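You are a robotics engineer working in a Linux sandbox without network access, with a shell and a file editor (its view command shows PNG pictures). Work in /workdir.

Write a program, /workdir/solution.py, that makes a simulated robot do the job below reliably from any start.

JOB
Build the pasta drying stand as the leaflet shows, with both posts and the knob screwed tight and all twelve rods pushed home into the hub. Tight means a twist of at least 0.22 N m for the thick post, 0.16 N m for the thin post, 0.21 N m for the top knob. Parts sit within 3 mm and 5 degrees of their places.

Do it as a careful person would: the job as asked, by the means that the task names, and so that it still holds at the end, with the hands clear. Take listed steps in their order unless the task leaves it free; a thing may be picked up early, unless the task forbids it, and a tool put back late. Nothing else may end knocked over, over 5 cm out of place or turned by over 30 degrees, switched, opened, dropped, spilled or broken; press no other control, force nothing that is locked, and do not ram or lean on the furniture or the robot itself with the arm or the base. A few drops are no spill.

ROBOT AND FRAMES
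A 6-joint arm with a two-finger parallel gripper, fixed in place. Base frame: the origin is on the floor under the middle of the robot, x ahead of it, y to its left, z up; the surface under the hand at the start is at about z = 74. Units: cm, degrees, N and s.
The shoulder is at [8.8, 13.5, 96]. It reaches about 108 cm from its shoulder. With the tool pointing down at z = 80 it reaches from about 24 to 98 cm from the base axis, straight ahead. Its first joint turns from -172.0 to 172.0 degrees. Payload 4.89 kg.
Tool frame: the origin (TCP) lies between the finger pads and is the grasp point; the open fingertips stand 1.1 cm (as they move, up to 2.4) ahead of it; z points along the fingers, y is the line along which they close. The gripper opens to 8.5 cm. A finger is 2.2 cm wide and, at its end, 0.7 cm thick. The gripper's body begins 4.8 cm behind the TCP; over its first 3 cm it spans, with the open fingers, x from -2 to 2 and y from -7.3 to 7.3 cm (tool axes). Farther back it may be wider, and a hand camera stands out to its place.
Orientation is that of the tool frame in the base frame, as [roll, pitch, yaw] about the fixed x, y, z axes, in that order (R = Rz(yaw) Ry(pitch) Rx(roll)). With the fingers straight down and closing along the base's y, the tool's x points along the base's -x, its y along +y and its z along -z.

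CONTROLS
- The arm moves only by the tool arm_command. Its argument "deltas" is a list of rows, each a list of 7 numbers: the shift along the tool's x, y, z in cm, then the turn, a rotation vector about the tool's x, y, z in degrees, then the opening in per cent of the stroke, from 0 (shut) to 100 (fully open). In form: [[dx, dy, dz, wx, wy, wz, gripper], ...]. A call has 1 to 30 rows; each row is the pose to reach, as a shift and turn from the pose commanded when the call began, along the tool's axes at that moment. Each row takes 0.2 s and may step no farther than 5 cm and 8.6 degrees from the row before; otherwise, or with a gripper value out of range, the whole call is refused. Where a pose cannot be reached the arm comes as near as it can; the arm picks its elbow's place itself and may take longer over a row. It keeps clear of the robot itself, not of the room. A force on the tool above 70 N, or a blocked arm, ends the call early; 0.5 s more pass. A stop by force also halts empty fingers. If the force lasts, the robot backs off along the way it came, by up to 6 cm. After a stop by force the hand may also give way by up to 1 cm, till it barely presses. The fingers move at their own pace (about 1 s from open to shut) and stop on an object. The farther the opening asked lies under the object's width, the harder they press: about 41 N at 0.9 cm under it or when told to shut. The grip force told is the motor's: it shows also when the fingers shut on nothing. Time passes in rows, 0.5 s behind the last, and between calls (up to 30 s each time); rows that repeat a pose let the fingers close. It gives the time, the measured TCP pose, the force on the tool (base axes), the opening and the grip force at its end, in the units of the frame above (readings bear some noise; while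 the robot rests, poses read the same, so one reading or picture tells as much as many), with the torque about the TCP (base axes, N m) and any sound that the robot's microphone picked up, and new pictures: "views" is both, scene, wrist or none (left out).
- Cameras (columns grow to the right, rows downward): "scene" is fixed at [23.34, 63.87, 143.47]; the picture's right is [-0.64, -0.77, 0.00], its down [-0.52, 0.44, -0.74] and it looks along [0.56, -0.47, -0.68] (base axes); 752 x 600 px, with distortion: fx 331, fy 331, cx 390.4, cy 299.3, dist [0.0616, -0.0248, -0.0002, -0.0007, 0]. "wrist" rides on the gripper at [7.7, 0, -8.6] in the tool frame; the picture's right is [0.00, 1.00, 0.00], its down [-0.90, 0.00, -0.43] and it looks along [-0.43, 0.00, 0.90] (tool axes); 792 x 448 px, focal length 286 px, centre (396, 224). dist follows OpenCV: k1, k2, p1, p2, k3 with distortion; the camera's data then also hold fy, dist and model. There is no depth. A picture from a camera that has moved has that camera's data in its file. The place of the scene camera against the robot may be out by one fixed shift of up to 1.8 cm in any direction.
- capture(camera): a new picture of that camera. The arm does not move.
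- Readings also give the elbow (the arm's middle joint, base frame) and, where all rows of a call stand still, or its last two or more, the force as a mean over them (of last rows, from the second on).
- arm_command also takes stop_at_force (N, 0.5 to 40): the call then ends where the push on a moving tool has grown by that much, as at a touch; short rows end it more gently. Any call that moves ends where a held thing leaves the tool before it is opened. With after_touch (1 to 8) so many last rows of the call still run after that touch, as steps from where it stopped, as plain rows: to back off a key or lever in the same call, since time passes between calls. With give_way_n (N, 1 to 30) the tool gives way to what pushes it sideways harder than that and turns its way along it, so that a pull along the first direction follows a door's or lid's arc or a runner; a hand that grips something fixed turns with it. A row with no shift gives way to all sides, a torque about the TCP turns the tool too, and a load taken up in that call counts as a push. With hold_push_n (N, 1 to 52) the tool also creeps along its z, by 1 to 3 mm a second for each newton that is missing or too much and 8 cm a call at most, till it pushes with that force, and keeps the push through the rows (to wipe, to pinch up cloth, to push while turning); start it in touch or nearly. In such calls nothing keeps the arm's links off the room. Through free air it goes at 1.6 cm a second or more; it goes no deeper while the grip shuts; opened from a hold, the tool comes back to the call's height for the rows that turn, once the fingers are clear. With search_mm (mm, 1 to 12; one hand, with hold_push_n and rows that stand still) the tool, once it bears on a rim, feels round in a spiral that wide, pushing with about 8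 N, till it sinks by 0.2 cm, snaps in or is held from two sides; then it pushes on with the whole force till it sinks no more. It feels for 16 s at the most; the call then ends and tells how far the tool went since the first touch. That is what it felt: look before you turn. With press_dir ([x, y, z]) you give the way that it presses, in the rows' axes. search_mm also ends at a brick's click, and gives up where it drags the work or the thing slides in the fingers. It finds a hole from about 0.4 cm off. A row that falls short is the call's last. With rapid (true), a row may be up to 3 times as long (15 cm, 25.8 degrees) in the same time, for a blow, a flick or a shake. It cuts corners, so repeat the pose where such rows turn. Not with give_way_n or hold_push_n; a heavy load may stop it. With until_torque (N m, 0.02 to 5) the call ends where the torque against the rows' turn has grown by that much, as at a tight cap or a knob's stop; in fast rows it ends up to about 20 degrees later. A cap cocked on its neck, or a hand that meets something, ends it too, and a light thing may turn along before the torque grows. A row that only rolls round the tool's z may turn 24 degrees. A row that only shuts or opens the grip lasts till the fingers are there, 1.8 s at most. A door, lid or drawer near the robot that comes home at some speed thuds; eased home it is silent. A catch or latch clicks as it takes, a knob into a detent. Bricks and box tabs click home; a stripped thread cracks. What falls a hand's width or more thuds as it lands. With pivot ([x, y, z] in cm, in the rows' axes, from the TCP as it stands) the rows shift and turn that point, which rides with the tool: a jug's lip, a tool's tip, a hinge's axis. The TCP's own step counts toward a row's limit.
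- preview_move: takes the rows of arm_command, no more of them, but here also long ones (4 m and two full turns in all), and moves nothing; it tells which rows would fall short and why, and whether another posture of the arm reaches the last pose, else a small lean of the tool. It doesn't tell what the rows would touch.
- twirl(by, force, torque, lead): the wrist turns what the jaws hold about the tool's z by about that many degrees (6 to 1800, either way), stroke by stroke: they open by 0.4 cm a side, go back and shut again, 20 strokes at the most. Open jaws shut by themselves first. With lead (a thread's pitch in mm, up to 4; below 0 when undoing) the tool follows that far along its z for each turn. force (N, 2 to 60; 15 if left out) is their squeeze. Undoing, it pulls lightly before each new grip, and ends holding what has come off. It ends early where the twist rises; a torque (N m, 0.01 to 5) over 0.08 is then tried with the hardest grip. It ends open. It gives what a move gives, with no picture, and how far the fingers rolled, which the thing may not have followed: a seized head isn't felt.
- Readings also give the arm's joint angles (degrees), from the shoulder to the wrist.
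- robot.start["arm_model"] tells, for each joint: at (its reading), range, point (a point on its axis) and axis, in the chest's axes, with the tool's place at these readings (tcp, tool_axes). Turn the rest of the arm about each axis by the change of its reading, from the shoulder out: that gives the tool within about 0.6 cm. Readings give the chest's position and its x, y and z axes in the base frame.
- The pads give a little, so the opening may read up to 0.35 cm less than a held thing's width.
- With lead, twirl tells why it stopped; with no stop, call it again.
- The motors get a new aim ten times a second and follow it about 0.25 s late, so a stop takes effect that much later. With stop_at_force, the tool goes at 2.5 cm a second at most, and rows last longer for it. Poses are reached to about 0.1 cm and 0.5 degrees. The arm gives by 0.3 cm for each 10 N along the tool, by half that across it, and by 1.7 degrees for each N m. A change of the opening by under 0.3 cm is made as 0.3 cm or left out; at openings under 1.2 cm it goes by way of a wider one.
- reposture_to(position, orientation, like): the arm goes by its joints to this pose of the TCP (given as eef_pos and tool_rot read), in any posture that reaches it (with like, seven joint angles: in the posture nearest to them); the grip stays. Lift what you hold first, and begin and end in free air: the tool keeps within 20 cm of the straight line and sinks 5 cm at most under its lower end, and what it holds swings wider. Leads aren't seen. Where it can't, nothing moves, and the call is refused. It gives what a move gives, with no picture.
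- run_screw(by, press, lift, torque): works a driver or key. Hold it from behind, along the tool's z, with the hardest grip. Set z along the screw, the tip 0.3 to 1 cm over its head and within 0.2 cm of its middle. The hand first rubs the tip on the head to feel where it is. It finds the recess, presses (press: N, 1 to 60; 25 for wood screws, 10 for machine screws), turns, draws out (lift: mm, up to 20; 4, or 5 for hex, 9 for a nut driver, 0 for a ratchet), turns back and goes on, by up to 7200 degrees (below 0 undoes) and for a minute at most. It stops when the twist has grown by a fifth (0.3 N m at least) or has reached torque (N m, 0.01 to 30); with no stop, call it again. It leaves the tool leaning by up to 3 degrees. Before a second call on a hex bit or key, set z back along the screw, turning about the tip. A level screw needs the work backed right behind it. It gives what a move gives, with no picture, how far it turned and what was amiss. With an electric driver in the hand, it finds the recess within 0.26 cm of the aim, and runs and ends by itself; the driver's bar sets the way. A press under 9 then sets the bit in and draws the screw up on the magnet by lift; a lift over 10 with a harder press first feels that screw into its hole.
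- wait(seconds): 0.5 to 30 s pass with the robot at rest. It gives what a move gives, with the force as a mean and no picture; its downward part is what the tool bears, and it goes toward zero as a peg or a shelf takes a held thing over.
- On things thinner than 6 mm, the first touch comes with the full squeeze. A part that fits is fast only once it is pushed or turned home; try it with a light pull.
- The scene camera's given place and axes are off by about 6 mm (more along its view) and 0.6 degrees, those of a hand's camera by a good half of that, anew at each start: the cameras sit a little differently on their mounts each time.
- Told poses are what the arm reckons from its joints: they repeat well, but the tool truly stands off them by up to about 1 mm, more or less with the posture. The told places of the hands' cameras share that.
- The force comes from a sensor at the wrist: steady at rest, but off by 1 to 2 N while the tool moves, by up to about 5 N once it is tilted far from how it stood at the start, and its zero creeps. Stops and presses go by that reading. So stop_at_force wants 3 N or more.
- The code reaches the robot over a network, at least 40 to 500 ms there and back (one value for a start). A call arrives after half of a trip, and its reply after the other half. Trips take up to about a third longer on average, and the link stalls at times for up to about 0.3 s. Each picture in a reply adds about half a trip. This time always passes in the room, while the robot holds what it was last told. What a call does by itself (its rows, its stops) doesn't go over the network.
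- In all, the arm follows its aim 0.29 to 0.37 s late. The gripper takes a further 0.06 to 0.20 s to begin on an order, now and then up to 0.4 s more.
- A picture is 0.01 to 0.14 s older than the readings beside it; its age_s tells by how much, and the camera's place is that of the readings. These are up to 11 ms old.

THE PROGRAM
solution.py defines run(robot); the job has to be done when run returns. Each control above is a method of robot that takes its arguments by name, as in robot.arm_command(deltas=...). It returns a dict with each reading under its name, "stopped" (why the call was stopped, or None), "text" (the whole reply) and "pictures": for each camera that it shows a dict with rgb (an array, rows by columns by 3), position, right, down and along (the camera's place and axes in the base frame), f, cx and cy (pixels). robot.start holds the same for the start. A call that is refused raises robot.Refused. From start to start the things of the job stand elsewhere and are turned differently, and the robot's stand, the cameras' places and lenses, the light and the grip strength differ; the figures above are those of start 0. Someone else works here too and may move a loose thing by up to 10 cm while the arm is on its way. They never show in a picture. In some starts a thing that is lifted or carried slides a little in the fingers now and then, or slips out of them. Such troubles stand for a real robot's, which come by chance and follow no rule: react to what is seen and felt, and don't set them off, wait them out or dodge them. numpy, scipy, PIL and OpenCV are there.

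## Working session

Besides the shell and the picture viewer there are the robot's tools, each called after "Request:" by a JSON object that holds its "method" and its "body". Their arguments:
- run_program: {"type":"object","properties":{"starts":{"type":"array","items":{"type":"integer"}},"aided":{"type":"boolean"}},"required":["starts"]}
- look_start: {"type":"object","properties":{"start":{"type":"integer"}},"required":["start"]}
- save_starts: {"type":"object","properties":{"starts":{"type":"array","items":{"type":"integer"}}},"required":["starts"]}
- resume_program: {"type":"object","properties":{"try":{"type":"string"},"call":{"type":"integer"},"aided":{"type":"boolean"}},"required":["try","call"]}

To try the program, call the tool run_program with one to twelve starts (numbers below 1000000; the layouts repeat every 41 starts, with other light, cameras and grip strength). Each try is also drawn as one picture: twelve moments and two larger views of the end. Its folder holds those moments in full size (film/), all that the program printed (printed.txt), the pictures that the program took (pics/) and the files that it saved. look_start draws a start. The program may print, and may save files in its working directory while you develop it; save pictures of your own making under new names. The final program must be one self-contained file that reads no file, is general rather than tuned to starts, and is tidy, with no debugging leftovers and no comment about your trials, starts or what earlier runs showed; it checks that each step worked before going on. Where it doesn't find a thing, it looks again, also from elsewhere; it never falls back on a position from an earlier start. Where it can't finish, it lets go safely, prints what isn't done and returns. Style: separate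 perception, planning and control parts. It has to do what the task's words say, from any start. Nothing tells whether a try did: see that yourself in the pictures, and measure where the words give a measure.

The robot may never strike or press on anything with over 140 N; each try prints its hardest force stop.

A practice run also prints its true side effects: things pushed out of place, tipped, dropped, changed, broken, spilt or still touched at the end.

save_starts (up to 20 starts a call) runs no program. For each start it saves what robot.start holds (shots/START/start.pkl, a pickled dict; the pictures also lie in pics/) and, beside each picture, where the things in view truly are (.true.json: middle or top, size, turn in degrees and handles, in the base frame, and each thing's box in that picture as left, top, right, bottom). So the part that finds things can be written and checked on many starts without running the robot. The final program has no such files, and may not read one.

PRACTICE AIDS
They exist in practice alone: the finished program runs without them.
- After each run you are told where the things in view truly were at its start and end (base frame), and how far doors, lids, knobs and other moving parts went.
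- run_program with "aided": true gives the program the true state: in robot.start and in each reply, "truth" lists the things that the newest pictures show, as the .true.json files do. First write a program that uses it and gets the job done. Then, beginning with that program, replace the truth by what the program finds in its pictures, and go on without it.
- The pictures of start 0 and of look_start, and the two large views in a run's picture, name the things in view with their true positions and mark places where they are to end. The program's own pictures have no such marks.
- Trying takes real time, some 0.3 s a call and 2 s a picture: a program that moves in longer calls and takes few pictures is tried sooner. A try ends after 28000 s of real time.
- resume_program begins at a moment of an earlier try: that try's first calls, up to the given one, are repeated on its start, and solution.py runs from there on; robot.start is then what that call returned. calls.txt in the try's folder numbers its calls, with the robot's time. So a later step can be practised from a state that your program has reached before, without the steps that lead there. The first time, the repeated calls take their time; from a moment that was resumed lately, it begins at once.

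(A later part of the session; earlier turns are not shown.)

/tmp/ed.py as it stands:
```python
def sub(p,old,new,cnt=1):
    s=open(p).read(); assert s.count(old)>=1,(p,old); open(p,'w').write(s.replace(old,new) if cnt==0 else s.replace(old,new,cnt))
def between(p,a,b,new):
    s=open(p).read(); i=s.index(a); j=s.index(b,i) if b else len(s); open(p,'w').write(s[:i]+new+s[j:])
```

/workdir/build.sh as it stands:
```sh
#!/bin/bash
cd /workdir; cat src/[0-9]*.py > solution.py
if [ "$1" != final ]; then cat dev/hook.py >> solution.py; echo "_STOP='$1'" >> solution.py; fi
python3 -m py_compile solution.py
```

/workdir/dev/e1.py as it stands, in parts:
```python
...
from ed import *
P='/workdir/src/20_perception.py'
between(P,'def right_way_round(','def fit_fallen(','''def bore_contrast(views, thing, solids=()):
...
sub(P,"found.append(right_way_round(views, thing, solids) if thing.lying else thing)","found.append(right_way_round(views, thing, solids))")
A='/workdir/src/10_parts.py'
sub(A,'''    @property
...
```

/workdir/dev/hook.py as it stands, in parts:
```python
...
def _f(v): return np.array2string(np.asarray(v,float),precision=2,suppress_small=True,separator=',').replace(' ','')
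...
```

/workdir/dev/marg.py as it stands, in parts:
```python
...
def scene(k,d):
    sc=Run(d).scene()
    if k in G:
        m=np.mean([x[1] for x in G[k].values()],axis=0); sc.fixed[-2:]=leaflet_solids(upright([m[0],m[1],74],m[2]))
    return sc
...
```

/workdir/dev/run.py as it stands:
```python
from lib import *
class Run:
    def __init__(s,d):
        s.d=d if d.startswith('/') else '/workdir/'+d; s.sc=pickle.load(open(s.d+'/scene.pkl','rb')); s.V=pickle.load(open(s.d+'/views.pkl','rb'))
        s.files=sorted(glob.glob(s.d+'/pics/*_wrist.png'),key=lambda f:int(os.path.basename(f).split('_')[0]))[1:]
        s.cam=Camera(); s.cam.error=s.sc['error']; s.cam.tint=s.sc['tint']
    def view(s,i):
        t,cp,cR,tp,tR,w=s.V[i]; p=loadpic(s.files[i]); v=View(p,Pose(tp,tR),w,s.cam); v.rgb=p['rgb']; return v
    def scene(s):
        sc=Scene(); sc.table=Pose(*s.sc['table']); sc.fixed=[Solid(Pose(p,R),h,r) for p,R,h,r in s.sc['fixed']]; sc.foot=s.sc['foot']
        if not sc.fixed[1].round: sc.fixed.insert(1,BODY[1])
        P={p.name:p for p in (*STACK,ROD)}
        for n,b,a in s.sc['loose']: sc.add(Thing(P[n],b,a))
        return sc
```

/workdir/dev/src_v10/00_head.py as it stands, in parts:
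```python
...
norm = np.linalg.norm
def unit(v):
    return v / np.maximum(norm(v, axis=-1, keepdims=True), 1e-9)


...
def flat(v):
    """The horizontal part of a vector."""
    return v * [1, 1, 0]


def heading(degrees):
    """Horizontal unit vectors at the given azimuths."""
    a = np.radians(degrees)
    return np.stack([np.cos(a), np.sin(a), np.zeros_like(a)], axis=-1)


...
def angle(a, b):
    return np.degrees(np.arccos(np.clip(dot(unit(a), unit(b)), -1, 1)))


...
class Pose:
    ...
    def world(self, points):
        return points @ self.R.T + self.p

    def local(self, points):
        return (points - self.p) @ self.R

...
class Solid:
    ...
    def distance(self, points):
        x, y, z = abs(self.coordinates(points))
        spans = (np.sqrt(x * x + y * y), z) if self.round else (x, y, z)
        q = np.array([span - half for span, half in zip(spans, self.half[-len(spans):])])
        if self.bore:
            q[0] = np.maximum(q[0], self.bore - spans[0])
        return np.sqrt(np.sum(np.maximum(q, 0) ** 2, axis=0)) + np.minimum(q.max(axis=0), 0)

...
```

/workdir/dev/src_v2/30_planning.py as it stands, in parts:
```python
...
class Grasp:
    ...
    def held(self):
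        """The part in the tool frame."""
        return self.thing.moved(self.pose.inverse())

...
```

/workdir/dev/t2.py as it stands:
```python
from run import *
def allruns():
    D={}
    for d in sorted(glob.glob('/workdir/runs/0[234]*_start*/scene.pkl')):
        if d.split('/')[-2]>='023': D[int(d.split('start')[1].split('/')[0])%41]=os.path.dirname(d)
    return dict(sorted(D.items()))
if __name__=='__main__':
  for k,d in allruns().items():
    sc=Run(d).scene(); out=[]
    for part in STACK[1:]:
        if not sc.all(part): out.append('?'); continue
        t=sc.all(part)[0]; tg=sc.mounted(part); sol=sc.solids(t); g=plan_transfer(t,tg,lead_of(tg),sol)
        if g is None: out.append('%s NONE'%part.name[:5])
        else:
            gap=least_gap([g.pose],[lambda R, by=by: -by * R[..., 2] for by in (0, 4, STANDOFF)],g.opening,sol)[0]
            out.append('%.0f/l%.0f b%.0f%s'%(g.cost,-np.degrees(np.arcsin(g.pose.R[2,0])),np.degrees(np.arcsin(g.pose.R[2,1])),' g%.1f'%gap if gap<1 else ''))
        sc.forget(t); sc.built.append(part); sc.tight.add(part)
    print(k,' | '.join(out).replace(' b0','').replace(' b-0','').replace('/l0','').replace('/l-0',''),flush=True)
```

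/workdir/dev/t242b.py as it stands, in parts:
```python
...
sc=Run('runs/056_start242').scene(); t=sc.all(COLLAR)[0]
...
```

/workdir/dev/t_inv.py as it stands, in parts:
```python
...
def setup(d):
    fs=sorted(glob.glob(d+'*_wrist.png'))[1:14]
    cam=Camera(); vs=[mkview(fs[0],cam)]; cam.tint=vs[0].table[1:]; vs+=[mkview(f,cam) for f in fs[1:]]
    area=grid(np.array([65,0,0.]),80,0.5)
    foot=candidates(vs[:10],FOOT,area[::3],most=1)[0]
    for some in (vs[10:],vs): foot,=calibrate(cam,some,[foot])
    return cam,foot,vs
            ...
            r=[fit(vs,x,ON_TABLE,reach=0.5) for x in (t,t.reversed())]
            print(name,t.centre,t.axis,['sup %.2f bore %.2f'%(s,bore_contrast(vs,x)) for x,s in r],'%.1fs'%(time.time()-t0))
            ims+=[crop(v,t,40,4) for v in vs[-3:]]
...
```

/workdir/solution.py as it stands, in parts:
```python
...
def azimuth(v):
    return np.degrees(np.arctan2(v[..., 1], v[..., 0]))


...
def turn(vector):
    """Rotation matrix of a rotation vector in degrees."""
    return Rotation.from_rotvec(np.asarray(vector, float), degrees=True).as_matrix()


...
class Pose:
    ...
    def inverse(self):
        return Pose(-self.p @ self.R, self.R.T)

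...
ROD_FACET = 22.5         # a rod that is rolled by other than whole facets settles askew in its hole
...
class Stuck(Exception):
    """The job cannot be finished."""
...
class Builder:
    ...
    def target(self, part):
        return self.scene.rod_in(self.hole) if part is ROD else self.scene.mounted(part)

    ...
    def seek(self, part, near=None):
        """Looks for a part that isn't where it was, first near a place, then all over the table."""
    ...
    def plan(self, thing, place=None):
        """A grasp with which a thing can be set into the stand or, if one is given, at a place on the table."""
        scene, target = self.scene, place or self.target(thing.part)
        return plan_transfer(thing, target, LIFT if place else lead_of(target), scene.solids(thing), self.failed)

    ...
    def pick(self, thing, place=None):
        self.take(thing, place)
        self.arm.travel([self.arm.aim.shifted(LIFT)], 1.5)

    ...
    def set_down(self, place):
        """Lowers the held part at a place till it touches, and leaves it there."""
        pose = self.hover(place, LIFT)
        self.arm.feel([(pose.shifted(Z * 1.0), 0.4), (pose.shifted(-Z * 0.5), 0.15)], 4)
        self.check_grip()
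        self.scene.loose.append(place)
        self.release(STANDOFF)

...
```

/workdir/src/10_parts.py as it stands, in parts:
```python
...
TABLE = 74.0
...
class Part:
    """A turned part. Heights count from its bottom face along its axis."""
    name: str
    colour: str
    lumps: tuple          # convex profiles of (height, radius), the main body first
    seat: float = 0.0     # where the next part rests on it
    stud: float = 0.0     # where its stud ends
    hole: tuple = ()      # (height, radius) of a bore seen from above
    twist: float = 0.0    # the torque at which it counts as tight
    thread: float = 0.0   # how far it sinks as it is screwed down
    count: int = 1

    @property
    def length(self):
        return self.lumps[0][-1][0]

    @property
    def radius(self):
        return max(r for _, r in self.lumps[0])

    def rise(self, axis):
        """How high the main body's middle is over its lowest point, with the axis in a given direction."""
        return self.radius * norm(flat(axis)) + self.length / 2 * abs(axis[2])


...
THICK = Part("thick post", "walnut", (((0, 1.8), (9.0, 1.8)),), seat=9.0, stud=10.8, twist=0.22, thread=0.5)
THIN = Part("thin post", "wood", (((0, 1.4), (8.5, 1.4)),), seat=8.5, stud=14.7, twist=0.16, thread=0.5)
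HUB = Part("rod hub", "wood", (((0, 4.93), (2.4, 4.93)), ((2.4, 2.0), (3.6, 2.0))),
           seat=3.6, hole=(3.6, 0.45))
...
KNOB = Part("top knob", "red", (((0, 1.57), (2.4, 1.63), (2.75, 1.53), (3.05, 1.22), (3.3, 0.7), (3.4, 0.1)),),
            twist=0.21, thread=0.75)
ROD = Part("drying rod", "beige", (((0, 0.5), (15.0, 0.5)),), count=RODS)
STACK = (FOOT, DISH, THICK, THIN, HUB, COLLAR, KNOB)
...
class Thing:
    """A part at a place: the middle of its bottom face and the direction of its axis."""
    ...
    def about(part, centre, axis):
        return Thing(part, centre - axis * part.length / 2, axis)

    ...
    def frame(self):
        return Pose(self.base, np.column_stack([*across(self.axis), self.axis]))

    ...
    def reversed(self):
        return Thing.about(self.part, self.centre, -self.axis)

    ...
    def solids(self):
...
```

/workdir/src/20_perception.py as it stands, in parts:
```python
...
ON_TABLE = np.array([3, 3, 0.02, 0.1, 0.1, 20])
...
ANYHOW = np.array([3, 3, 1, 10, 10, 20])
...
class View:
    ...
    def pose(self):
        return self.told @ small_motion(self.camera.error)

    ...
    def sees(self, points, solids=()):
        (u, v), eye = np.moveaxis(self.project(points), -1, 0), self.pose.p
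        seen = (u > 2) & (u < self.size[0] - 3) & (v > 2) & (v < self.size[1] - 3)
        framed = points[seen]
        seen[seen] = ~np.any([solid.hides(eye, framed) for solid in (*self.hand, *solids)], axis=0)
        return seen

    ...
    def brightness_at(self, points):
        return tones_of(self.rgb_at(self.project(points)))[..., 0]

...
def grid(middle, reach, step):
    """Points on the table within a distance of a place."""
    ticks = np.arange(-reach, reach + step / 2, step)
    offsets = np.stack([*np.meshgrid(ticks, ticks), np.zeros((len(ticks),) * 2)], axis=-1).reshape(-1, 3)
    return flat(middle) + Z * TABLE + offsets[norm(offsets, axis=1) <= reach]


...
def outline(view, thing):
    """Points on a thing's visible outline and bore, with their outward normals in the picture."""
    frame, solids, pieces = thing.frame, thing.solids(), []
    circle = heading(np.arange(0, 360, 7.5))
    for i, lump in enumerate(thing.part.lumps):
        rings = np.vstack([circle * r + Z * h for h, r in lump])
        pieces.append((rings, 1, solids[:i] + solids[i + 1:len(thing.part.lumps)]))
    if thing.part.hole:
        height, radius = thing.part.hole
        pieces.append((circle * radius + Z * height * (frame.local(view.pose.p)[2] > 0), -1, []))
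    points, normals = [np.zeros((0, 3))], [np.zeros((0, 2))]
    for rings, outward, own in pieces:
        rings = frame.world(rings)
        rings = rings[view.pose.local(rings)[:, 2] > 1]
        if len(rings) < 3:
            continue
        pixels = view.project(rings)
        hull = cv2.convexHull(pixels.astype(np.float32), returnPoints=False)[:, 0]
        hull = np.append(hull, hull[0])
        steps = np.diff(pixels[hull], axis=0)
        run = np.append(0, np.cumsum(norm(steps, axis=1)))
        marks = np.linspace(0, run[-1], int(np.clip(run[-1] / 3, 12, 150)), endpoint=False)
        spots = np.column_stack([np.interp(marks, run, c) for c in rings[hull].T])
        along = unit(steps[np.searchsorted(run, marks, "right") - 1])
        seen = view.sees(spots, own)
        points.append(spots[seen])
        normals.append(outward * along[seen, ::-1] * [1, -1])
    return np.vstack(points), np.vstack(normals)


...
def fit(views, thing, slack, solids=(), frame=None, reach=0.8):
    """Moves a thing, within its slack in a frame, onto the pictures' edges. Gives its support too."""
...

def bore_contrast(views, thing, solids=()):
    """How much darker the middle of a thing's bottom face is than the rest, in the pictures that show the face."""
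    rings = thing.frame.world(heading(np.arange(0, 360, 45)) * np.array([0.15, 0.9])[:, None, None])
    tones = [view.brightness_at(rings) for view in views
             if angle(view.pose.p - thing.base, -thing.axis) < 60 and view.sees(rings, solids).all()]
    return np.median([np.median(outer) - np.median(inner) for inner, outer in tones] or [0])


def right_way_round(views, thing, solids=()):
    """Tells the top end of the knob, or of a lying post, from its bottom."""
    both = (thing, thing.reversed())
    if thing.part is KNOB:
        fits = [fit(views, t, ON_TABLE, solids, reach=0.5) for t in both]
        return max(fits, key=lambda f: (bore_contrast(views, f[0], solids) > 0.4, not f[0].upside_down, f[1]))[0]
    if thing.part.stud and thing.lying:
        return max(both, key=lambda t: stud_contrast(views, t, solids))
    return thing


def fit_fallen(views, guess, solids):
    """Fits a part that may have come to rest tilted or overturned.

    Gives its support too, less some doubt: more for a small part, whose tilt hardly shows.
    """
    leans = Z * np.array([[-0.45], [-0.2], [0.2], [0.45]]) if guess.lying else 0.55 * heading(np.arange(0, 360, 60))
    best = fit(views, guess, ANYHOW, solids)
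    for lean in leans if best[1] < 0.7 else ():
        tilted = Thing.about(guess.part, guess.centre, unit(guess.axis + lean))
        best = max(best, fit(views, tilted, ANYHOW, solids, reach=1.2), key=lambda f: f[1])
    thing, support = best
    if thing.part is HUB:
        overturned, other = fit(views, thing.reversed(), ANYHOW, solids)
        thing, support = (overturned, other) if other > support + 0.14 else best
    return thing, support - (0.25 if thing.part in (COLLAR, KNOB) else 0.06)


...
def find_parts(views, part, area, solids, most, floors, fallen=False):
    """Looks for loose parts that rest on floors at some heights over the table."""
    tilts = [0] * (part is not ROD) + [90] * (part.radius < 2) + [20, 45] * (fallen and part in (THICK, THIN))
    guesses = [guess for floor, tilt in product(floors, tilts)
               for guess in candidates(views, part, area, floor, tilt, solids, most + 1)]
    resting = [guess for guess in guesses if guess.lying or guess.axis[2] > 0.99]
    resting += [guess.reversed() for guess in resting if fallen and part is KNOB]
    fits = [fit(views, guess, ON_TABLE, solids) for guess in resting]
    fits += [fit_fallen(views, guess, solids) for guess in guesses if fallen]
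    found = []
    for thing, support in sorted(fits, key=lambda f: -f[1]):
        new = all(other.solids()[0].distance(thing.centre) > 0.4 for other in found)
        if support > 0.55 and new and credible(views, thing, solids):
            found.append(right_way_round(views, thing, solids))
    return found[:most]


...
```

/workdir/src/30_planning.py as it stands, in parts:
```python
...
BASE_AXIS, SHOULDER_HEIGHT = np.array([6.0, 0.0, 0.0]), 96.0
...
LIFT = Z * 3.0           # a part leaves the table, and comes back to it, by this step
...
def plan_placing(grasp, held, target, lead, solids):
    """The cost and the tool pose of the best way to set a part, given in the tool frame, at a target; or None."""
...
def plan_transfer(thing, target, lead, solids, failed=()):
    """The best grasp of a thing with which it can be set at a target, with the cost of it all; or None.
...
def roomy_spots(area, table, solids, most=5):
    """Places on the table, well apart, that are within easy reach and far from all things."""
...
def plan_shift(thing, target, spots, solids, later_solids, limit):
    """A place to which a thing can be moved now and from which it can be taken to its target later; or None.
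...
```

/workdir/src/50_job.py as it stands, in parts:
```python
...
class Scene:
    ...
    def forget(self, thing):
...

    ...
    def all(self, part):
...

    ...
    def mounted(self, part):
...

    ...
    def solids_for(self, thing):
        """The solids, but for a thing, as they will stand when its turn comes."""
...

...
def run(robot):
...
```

View /workdir/dev/out.png

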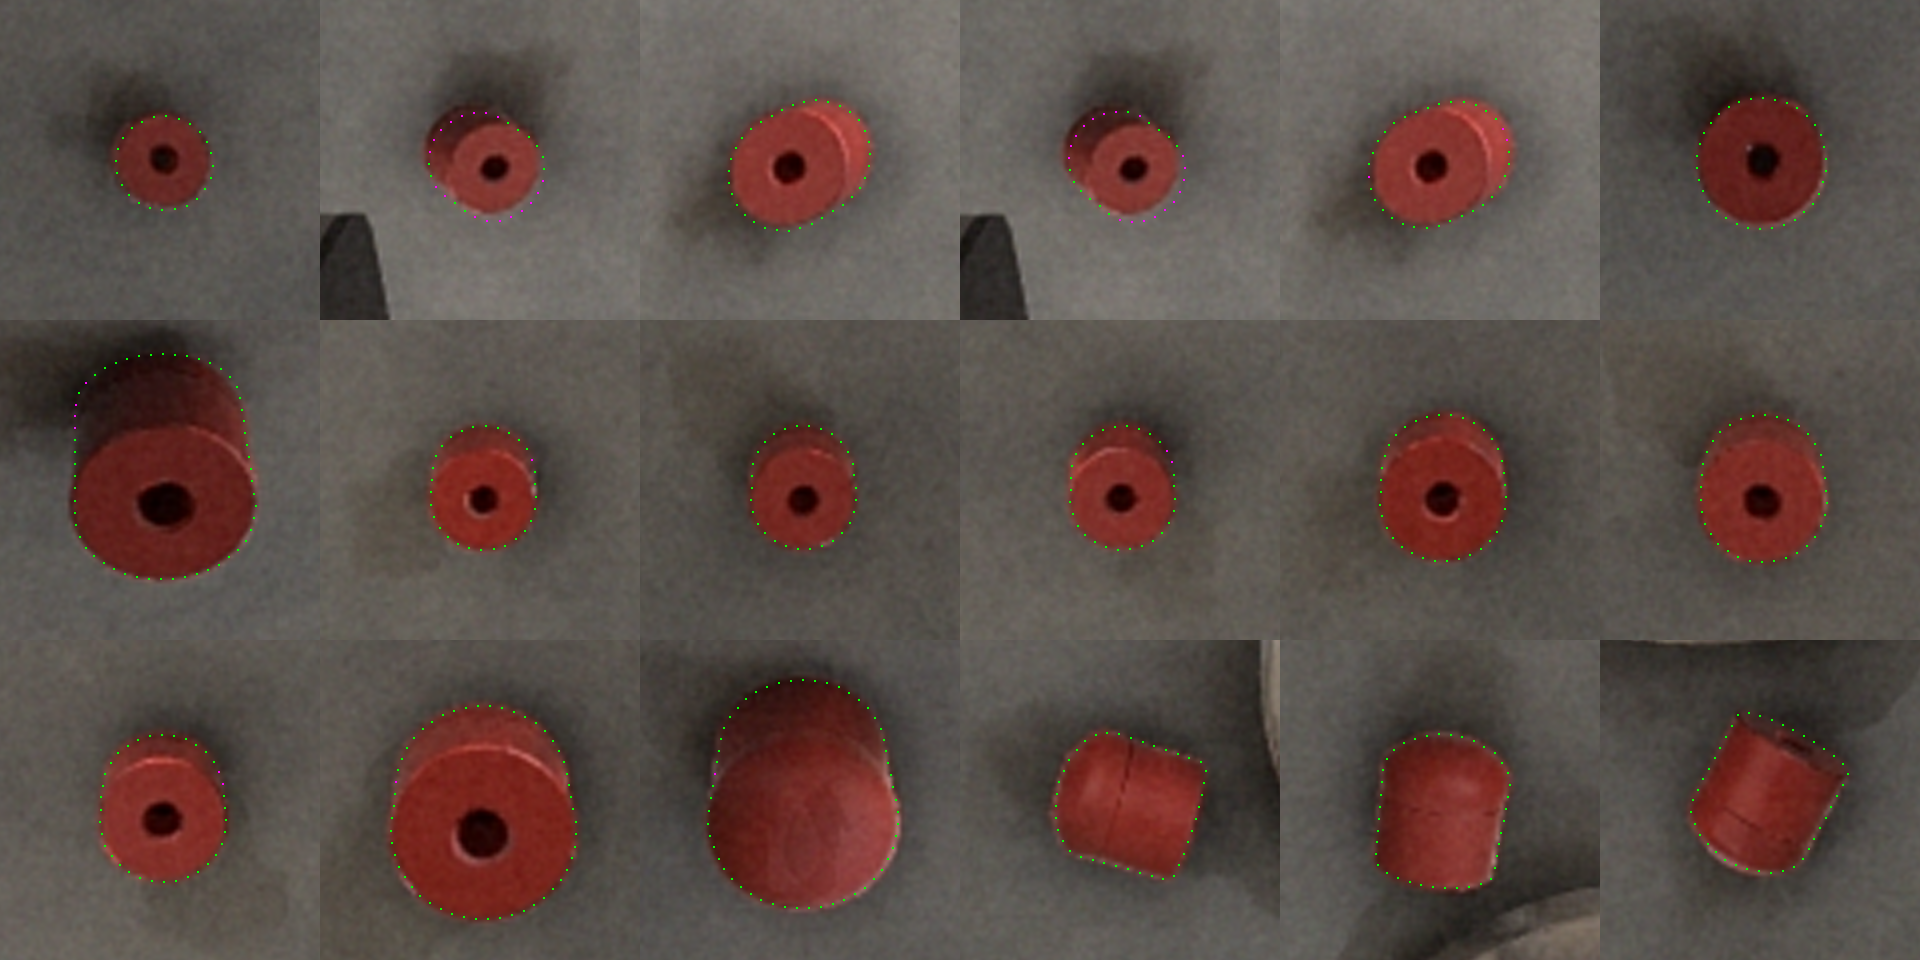

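```bash
cd /workdir; cat > dev/e2.py <<'EOF'
import sys; sys.path.insert(0,'/workdir/dev')
from ed import *
P='/workdir/src/20_perception.py'; A='/workdir/src/10_parts.py'
sub(A,"    hole: tuple = ()      # (height, radius) of a bore seen from above\n","    hole: tuple = ()      # (height, radius) of a bore seen from above; height 0 if it shows from below only\n")
sub(A,"            twist=0.21, thread=0.75)","            hole=(0, 0.42), twist=0.21, thread=0.75)")
sub(A,"        return self.radius * norm(flat(axis)) + self.length / 2 * abs(axis[2])","        return max(r * norm(flat(axis)) + (self.length / 2 - h) * axis[2] for h, r in self.lumps[0])")
sub(P,"        pieces.append((circle * radius + Z * height * (frame.local(view.pose.p)[2] > 0), -1, []))\n",
"""        mouth = circle * radius + Z * height * (frame.local(view.pose.p)[2] > 0)
        pieces.append((mouth, -1, [] if height else solids))
""")
between(P,'def bore_contrast(','def right_way_round(','''def shows_bore(views, thing, solids=()):
    """Whether this is the knob, and the pictures show the dark bore in the middle of its bottom face."""
    rings = thing.frame.world(heading(np.arange(0, 360, 45)) * np.array([0.15, 0.9])[:, None, None])
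    tones = [view.brightness_at(rings) for view in views
             if angle(view.pose.p - thing.base, -thing.axis) < 60 and view.sees(rings, solids).all()]
    return thing.part is KNOB and np.median([np.median(outer - inner) for inner, outer in tones] or [0]) > 0.5


''')
sub(P,"(bore_contrast(views, f[0], solids) > 0.4, not","(shows_bore(views, f[0], solids), not")
sub(P,'''    resting = [guess for guess in guesses if guess.lying or guess.axis[2] > 0.99]
    resting += [guess.reversed() for guess in resting if fallen and part is KNOB]
    fits = [fit(views, guess, ON_TABLE, solids) for guess in resting]
''','''    guesses += [guess.reversed() for guess in guesses if fallen and part is KNOB and not guess.lying]
    fits = [fit(views, guess, ON_TABLE, solids) for guess in guesses if guess.lying or abs(guess.axis[2]) > 0.99]
''')
sub(P,"sorted(fits, key=lambda f: -f[1]):","sorted(fits, key=lambda f: -f[1] - 0.3 * shows_bore(views, f[0], solids)):")
EOF
python3 dev/e2.py; sed -i "s/'sup %.2f bore %.2f'%(s,bore_contrast(vs,x))/'sup %.2f bore %d'%(s,shows_bore(vs,x))/" dev/t_inv.py; python3 dev/t_inv.py
```

```text
[-0.09  0.27  0.19 -0.11  0.1   0.5 ] [ 69.02 -24.59  74.  ]
inv far [102.01  -0.67  75.73] [ 0.58  0.04 -0.81] ['sup 0.99 bore 1', 'sup 0.75 bore 0'] 0.7s
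inv +near [101.67  -0.69  76.28] [ 0.58  0.03 -0.81] ['sup 0.78 bore 1', 'sup 0.99 bore 0'] 0.7s
inv standoff [102.18  -0.85  76.18] [-0.2  -0.19  0.96] ['sup 0.91 bore 0', 'sup 0.44 bore 0'] 0.3s
inv b [ 37.   -64.38  75.7 ] [-0.  0. -1.] ['sup 0.98 bore 1', 'sup 0.60 bore 0'] 0.5s
inv b close [ 37.   -64.38  75.69] [-0.  0. -1.] ['sup 0.98 bore 1', 'sup 0.63 bore 0'] 1.0s
inv standoff b [ 37.02 -64.36  75.7 ] [-0.  0. -1.] ['sup 0.98 bore 1', 'sup 0.52 bore 0'] 0.1s
up [102.18   3.8   75.71] [ 0. -0.  1.] ['sup 0.98 bore 0', 'sup 0.89 bore 0'] 0.2s
lying [ 65.01 -37.55  75.63] [-0.77 -0.64  0.  ] ['sup 0.92 bore 0', 'sup 0.70 bore 0'] 1.2s
```

View /workdir/dev/out.png

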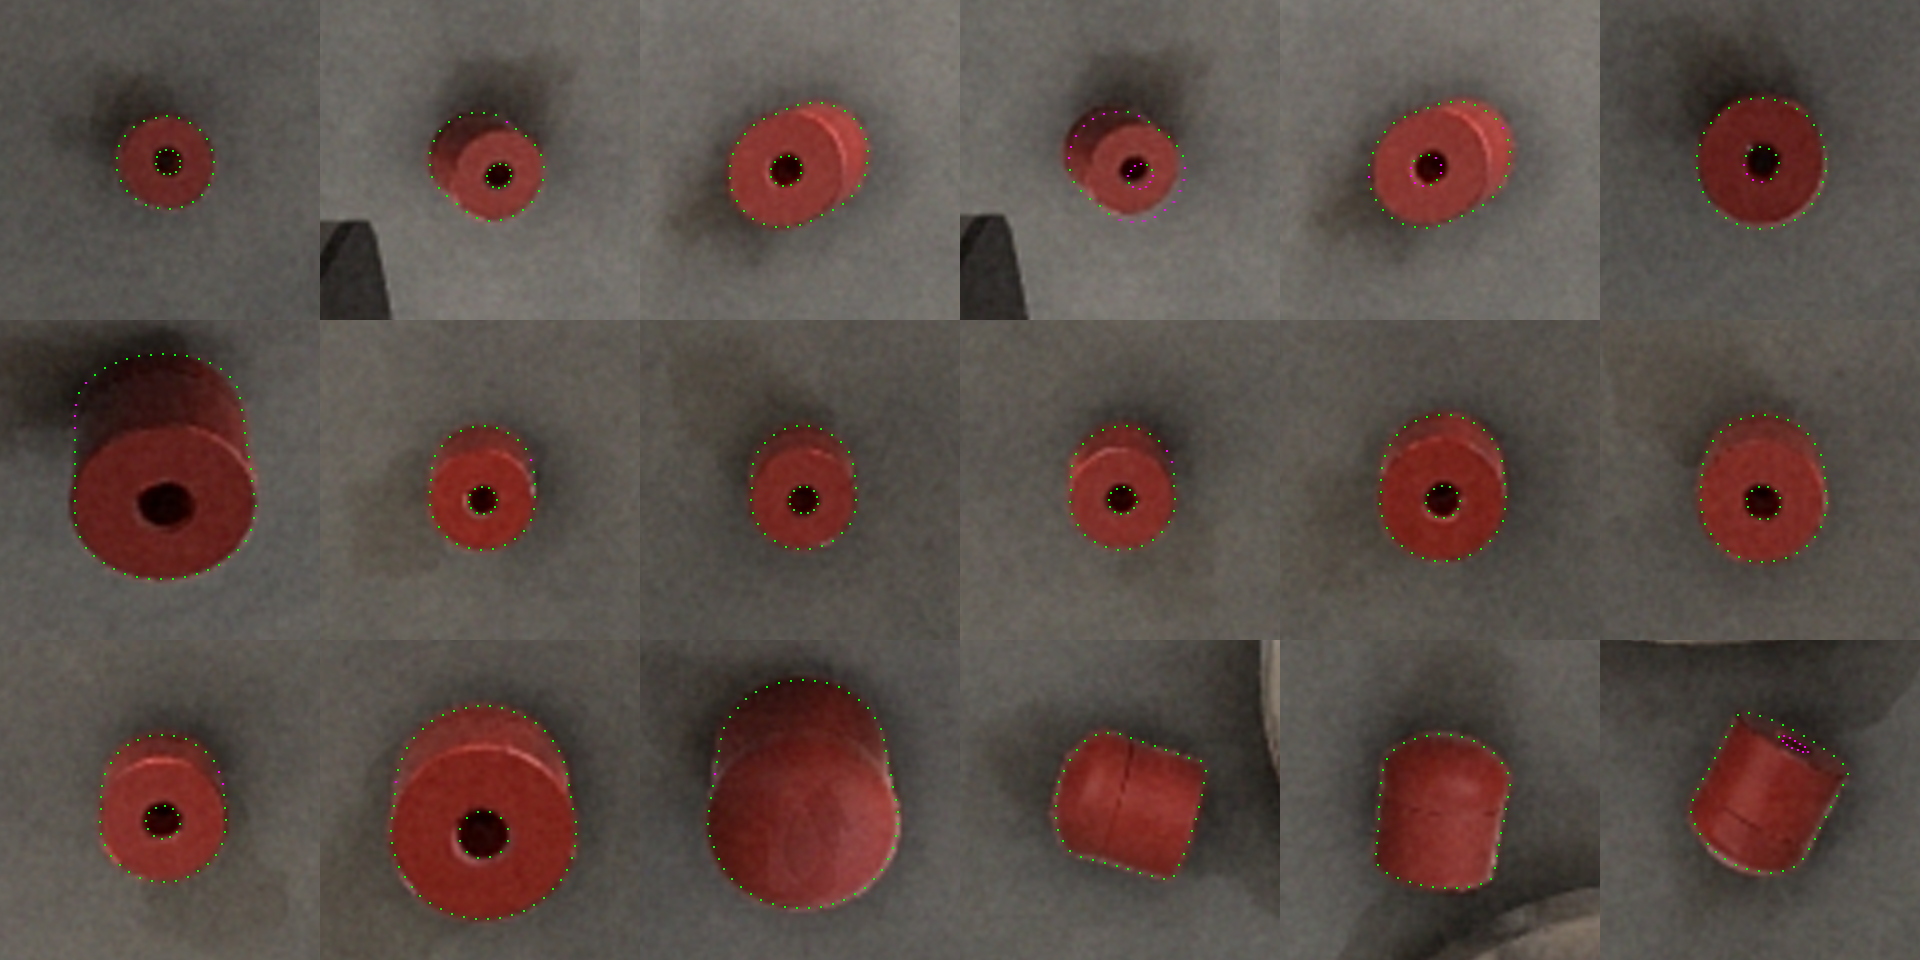

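```bash
cd /workdir; cat > dev/e3.py <<'EOF'
import sys; sys.path.insert(0,'/workdir/dev')
from ed import *
P='/workdir/src/20_perception.py'
between(P,"    if thing.part.hole:\n","    points, normals = [np.zeros((0, 3))]",'''    if thing.part.hole:
        (height, radius), sight = thing.part.hole, unit(frame.local(view.pose.p))[2]
        if height or sight < -0.5:
            pieces.append((circle * radius + Z * height * (sight > 0), -1, []))
''')
sub(P,'''    if thing.part is HUB:
        overturned, other = fit(views, thing.reversed(), ANYHOW, solids)
        thing, support = (overturned, other) if other > support + 0.14 else best
''','''    if thing.part in (HUB, KNOB):
        flipped, other = fit(views, thing.reversed(), ANYHOW, solids)
        thing, support = (flipped, other) if other > support + 0.14 or shows_bore(views, flipped, solids) else best
''')
EOF
python3 dev/e3.py; python3 dev/t_inv.py; cat dev/dryall.py | head -40
```

```text
[-0.09  0.27  0.19 -0.11  0.1   0.5 ] [ 69.02 -24.59  74.  ]
inv far [102.    -0.67  75.74] [ 0.58  0.04 -0.81] ['sup 0.99 bore 1', 'sup 0.75 bore 0'] 0.7s
inv +near [102.    -0.68  75.74] [ 0.58  0.03 -0.81] ['sup 0.99 bore 1', 'sup 0.76 bore 0'] 0.7s
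inv standoff [102.23  -0.71  75.63] [ 0.47  0.09 -0.88] ['sup 0.78 bore 1', 'sup 0.58 bore 0'] 0.3s
inv b [ 37.   -64.38  75.7 ] [-0.  0. -1.] ['sup 0.98 bore 1', 'sup 0.60 bore 0'] 0.5s
inv b close [ 37.   -64.38  75.69] [-0.  0. -1.] ['sup 0.98 bore 1', 'sup 0.63 bore 0'] 1.0s
inv standoff b [ 37.02 -64.36  75.7 ] [-0.  0. -1.] ['sup 0.98 bore 1', 'sup 0.52 bore 0'] 0.1s
up [102.18   3.8   75.71] [ 0. -0.  1.] ['sup 0.98 bore 0', 'sup 0.89 bore 0'] 0.2s
lying [ 65.01 -37.55  75.64] [-0.77 -0.64  0.  ] ['sup 1.00 bore 0', 'sup 0.78 bore 0'] 1.1s
from dry import *
from marg import scene,allruns,Pool
def job(kd):
    np.random.seed(kd[0]); n,rows=dry(scene(*kd),np.random.uniform(-15,15)); return kd[0],[x for x in n if not x.startswith('h')]
if __name__=='__main__':
    A=allruns(); R=Pool(2).map(job,list(A.items()),1); print(len(R),'failed:',[(k,n[-1]) for k,n in R if n and n[-1].startswith('FAILED')])
    for k,n in R:
        m=[x for x in n if 'l-60' in x or not x.startswith('shift')]
        if m: print(k,*m,sep='; ')
```

```bash
cd /workdir; cat dev/dry.py | head -70; cat dev/marg.py | head -30; cat > dev/t_up.py <<'EOF'
from t_inv import *
from multiprocessing import Pool
def job(d):
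    try:
        cam,foot,vs=setup(d+'/pics/'); area=grid(np.array([65,0,0.]),80,0.5)
        out=[]
        for fallen in (False,True):
            f=find_parts(vs,KNOB,area,[],1,[0],fallen); out.append([(np.round(t.centre,1).tolist(),round(float(t.axis[2]),2)) for t in f])
        return d[-12:],out
    except Exception as e: return d,str(e)
if __name__=='__main__':
    R=Pool(2).map(job,sorted(glob.glob('runs/05[458]_*')),1)
    print(len(R),'odd:',[r for r in R if any(len(o)!=1 or o[0][1]<0.99 for o in r[1])])
EOF
cd /workdir; PYTHONPATH=dev timeout 550 python3 dev/t_up.py
```

```text
"""planning-only dry run of the whole job on recorded scenes"""
import sys; from run import *
import lib
G=lib.__dict__
class FakeRobot:
    class Refused(Exception): pass
    start=dict(eef_pos=[55,0,116],tool_rot=[180,0,180],grip_width=8.5)
class FA(Arm):
    def __init__(s): s.robot=FakeRobot; s.aim=overview(-20,55); s.opening=8.5; s.w=8.5; s.rows=0; s.b=None
    pose=property(lambda s:s.aim); width=property(lambda s:s.b.load.grasp.width if s.b.load else max(s.opening,0)); roll=property(lambda s:float(roll_of(s.aim.p,s.aim.R)))
    def send(s,rows,**o):
        s.rows+=len(rows); s.aim=s.aim@small_motion(np.array(rows[-1],float)); return True
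    reply=dict(stopped=None)
    def look(s):
        v=View.__new__(View); v.hand=[]; v.tool=s.aim; return v
STAT={}
for nm in('detour','ramble'):
    def mk(nm,f):
        def w(*a,**kw):
            t=time.time(); r=f(*a,**kw); k=nm+str(a[2].keywords['near'])+('+' if r else '-'); STAT[k]=STAT.get(k,0)+1; return r
        return w
    G[nm]=mk(nm,G[nm])
def dry(sc,phase,verbose=False):
    b=Builder.__new__(Builder); b.scene=sc; b.arm=a=FA(); a.b=b; b.load=None; b.hole=None; b.failed=[]; notes=[]
    def take(t,pl=None):
        g=b.plan(t,pl)
        if g is None: raise Stuck('no grasp '+t.part.name)
        if pl: notes.append('shift %s %s>%s c%.0f l%.0f b%.0f'%(t.part.name,t.centre[:2].round(0),pl.centre[:2].round(0),g.cost,-np.degrees(np.arcsin(g.pose.R[2,0])),np.degrees(np.arcsin(g.pose.R[2,1]))))
        elif g.cost>(36 if t.lying else 20): notes.append('%s c%.0f'%(t.part.name,g.cost))
        b.go(backed_off(g.pose,STANDOFF),g.opening); a.aim=g.pose; sc.forget(t); b.load=Load(g,g.held,g.held,1,g.held); a.opening=0
    b.take=take; pick=b.pick
    def place():
        t=b.target(b.load.now.part); p=b.hover(t,lead_of(t)); a.aim=p; b.release(); return p
    step=''
    try:
        for part in STACK[1:]:
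            if part is THICK:
                for q in STACK[2:]:
                    step='handy '+q.name
                    if sc.all(q): b.make_handy(q)
            if not sc.all(part): notes.append('no '+part.name); sc.built.append(part); continue
            step=part.name; b.make_handy(part); pick(sc.all(part)[0]); place(); sc.built.append(part)
            if part.twist:
                step+=' screw'; w=2*part.radius; p=sc.mounted(part).at(part.length+{THICK:.2,THIN:2.1,KNOB:-.6}[part]); st=Pose(p,rolled(p,-Z,np.array(-160.)))
                bf=way_out(st,w+1.4,sc.solids())
                if bf is None: raise Stuck('no way in')
                if abs(bf.p[2]-p[2])<1: notes.append(part.name+' sideways')
                b.go(bf,w+1.4); a.aim=Pose(p,rolled(p,-Z,np.array(np.random.uniform(-46,26)))); sc.tight.add(part)
                if way_out(a.aim,w+1.4,sc.solids()) is None: notes.append('no way out')
                b.draw_back()
            step=part.name+' inspect'; n=len(b.look_closely(sc.mounted(part).centre,18+1.5*part.radius,2,leans=(25,35,10),apart=30))
            if n<2: notes.append(step+' %d'%n)
        step='holes'; n=len(b.look_closely(sc.mounted(HUB).centre,22,2,leans=(30,40),apart=30)); sc.phase=phase
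        if n<2: notes.append(step+' %d'%n)
        for i in range(len(sc.all(ROD))):
            step='rod %d'%i; pick(b.choose_rod()); ld=b.load; p=place(); sc.filled.add(b.hole)
            bank=np.degrees(np.arcsin(p.R[2,1]))
            if abs(bank)>3 or ld.now.axis[0]<0: notes.append('h%d b%.0f%s'%(b.hole,bank,'F'*int(ld.now.axis[0]<0)))
        step='final'; n=len(b.look_closely(sc.mounted(HUB).centre,30,3))
        if n<3: notes.append(step+' %d'%n)
        b.withdraw()
    except (Stuck,Mishap) as e: notes.append('FAILED at %s: %s'%(step,e))
    return notes,a.rows
if __name__=='__main__':
    from t2 import allruns; A=allruns()
    for k in sys.argv[1:]:
        STAT.clear(); t0=time.time(); r=Run(A[int(k)]); n,rows=dry(r.scene(),np.random.uniform(-15,15)); print(k,'%.0fs'%(time.time()-t0),rows,{k:v for k,v in STAT.items() if k[0]=='r'} or '',*n,sep='; ',flush=True)
from run import *
from t2 import allruns
from multiprocessing import Pool
G=pickle.load(open('leaf.pkl','rb'))
def scene(k,d):
    sc=Run(d).scene()
    if k in G:
        m=np.mean([x[1] for x in G[k].values()],axis=0); sc.fixed[-2:]=leaflet_solids(upright([m[0],m[1],74],m[2]))
    return sc
def best(t,sol):
    opts=grasps(t); poses=[g.pose for g in opts]
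    gaps=least_gap(poses,[lambda R,by=by:-by*R[...,2] for by in (0,4,STANDOFF)],opts[0].opening,sol)
    gaps[~np.isfinite([g.cost for g in opts])]=-9
    return gaps.max(),(gaps>0.1).sum()
def job(kd):
    k,d=kd; sc=scene(k,d); out=[]
    for part in STACK[1:]:
        for t in sc.all(part):
            g,n=best(t,sc.solids(t) if part is DISH else sc.furniture(t)+sc.mounted(FOOT).solids())
            if g<2 or n<6: out.append('%s %.2f (%d)'%(part.name,g,n))
    return k,k in G,out
if __name__=='__main__':
    A=allruns()
    for r in Pool(2).map(job,list(A.items())):
        if r[2]: print(*r)
    sc=scene(37,'/workdir/runs/056_start242'); t=sc.all(COLLAR)[0]; m=np.mean([x[1] for x in G[37].values()],axis=0); L=upright([m[0],m[1],74],m[2]); print(L.local(t.base))
    for x in (16,12,8,4,0,-4,-8):
        print('%3d'%x,*['%5.1f'%best(Thing(COLLAR,L.world(np.array([x,y,0.])),Z),sc.fixed)[0] for y in (15,20,23,24,25,26,27,28,30,33)])Traceback (most recent call last):
  File "/workdir/dev/t_up.py", line 1, in <module>
    from t_inv import *
  File "/workdir/dev/t_inv.py", line 1, in <module>
    exec(open('/workdir/dev/lib.py').read())
    ~~~~^^^^^^^^^^^^^^^^^^^^^^^^^^^^^^^^^^^^
  File "<string>", line 3, in <module>
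  File "/workdir/src/00_head.py", line 11, in <module>
    import cv2
ModuleNotFoundError: No module named 'cv2'
```

```bash
cd /workdir; echo $PYTHONPATH; timeout 550 python3 dev/t_up.py
```

```text
36 odd: []
```

```bash
cd /workdir/dev; cat > t_plan.py <<'EOF'
from dry import *
from marg import scene,allruns,Pool
def job(kd):
    k,d=kd; sc=scene(k,d); rng=np.random.default_rng(k); t=sc.all(KNOB)[0]; sc.loose=[x for x in sc.loose if x.part is ROD]; sc.built=list(STACK[:-1]); sc.tight={THICK,THIN}
    out=[]; t0=time.time()
    area=sc.area(overhang=-3); area=area[np.min([s.distance(area+Z*1.7) for s in sc.solids()],axis=0)>1.7]
    near=area[norm(area-sc.foot,axis=1)<25]
    for p in (t.base,near[rng.integers(len(near))],near[rng.integers(len(near))]):
        ax=-Z if rng.random()<.5 else unit(-Z+0.7*heading(rng.uniform(0,360,())))
        u=Thing.about(KNOB,flat(p)+Z*(TABLE+KNOB.rise(ax)),ax); sc.loose.append(u); tg=sc.mounted(KNOB)
        pl=plan_shift(u,tg,sc.roomy_spots(u),sc.solids(u),sc.solids_for(u),np.inf)
        if pl:
            g=plan_transfer(u,pl,LIFT,sc.solids(u)); q=plan_placing(g,g.held,pl,LIFT,sc.solids(u))[1]; out.append('%.0f/%.0f'%(angle(g.pose.R[:,2],-Z),angle(q.R[:,2],-Z)))
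        else:
            v=Thing(KNOB,flat(p)+Z*TABLE,Z); ok=plan_shift(v,tg,sc.roomy_spots(u),sc.solids(u),sc.solids_for(u),np.inf) is not None
            out.append('NONE(r%.0f f%.0f t%.0f up=%d)'%(norm(flat(p-BASE_AXIS)),norm(flat(p-sc.foot)),angle(ax,-Z),ok))
        sc.forget(u)
    return '%d: %s %.0fs'%(k,' '.join(out),time.time()-t0)
if __name__=='__main__':
    print(*Pool(2).map(job,list(allruns().items())[:24],1),sep='\n')
EOF
timeout 560 python3 t_plan.py
```

```text
(no output)
```

```bash
cd /workdir/dev; cat > t_plan1.py <<'EOF'
from t_plan import *
import cProfile,pstats
A=list(allruns().items())
cProfile.run('print(job(A[0]))','/tmp/p'); pstats.Stats('/tmp/p').sort_stats('cumtime').print_stats(10)
EOF
timeout 400 python3 t_plan1.py | cut -c1-150 | tail -22
```

```text
0: 40/50 40/50 40/50 118s
Tue Dec 29 07:27:36 2026    /tmp/p

         161620446 function calls (161620434 primitive calls) in 117.375 seconds

   Ordered by: cumulative time
   List reduced from 300 to 10 due to restriction <10>

   ncalls  tottime  percall  cumtime  percall filename:lineno(function)
        1    0.000    0.000  118.114  118.114 {built-in method builtins.exec}
        1    0.000    0.000  118.114  118.114 <string>:1(<module>)
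        1    0.007    0.007  118.114  118.114 /workdir/dev/t_plan.py:3(job)
      159    0.074    0.000  117.896    0.741 /workdir/src/30_planning.py:360(plan_transfer)
        3    0.038    0.013  115.716   38.572 /workdir/src/30_planning.py:408(plan_shift)
    13566    1.138    0.000  109.226    0.008 /workdir/src/30_planning.py:341(plan_placing)
     4434    0.066    0.000   65.681    0.015 /workdir/src/30_planning.py:330(least_gap)
    13302    5.256    0.000   65.515    0.005 /workdir/src/30_planning.py:76(clearance)
  1387458   15.284    0.000   44.583    0.000 /workdir/src/00_head.py:119(distance)
   377184    0.549    0.000   33.141    0.000 /workdir/src/10_parts.py:90(frame)
```

```bash
cd /workdir; cat > dev/e4.py <<'EOF'
import sys; sys.path.insert(0,'/workdir/dev')
from ed import *
L='/workdir/src/30_planning.py'
between(L,"    hand, up = held.frame.inverse()","    if not poses:",'''    frame, hand, up = target.frame, held.frame.inverse(), Z @ grasp.pose.R if grasp.thing.lying else -Z
    first = azimuth(Z @ frame.R) - azimuth(hand.R @ up) if target.lying else 0
    spins = turn(Z * (first + np.arange(0, 360, ROD_FACET if target.lying else 10))[:, None])
    poses = [frame @ Pose(np.zeros(3), R) @ hand for R in spins[angle(frame.R @ spins @ hand.R[:, 2], -Z) < 70]]
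''')
EOF
python3 dev/e4.py; sed -n '/^def plan_placing/,/^def plan_transfer/p' src/30_planning.py
cat > dev/inv.py <<'EOF'


# ---- practice only: stand the knob on its dome first
_mount=Builder.mount; _did=[]
def mount(self,part):
    if part is KNOB and not _did:
        _did.append(1); rng=np.random.default_rng(int(time.time()*1000)%2**31)
        for stage in (0,1):
            t=self.scene.all(part)[0]; ways=heading(np.arange(0,360,30.))
            if stage: ways=unit(-Z+ways*0.7*(rng.random()<0.5))
            places=[Thing.about(KNOB,s+Z*KNOB.rise(w),w) for s in self.scene.roomy_spots(t) for w in ways]
            for i in rng.permutation(len(places)):
                g=self.plan(t,places[i])
                if g and g.cost<70:
                    self.pick(t,places[i]); self.set_down(places[i]); print('practice: knob left at',_f(places[i].centre),_f(places[i].axis)); break
        t=self.scene.all(part)[0]; self.scene.forget(t); t=self.seek(part,t.centre); print('practice: seen at',_f(t.centre),_f(t.axis))
    _mount(self,part)
    if part is KNOB: raise Stuck('practice ends')
Builder.mount=mount
EOF
./build.sh all; cat dev/inv.py >> solution.py; python3 -m py_compile solution.py; (cd dev; timeout 1500 python3 t_plan.py > t_plan.out 2>&1 &)
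```

```text
def plan_placing(grasp, held, target, lead, solids):
    """The cost and the tool pose of the best way to set a part, given in the tool frame, at a target; or None."""
    if lead[2] < HOVER and norm(held.base) > OVERHANG:
        return None
    frame, hand, up = target.frame, held.frame.inverse(), Z @ grasp.pose.R if grasp.thing.lying else -Z
    first = azimuth(Z @ frame.R) - azimuth(hand.R @ up) if target.lying else 0
    spins = turn(Z * (first + np.arange(0, 360, ROD_FACET if target.lying else 10))[:, None])
    poses = [frame @ Pose(np.zeros(3), R) @ hand for R in spins[angle(frame.R @ spins @ hand.R[:, 2], -Z) < 70]]
    if not poses:
        return None
    places, turns = unpack(poses)
    gaps = least_gap(poses, (lambda R: 0, lambda R: lead, lambda R: -LET_GO * R[..., 2]), grasp.opening, solids)
    rolling = abs(roll_of(places, turns) - roll_of(grasp.pose.p, grasp.pose.R))
    costs = strain(poses, gaps) + rolling / 90 + (angle(turns[..., 2], -Z) / 12) ** 2
    costs[gaps < 0.05] = np.inf
    return (costs.min(), poses[costs.argmin()]) if np.isfinite(costs.min()) else None


def plan_transfer(thing, target, lead, solids, failed=()):
```

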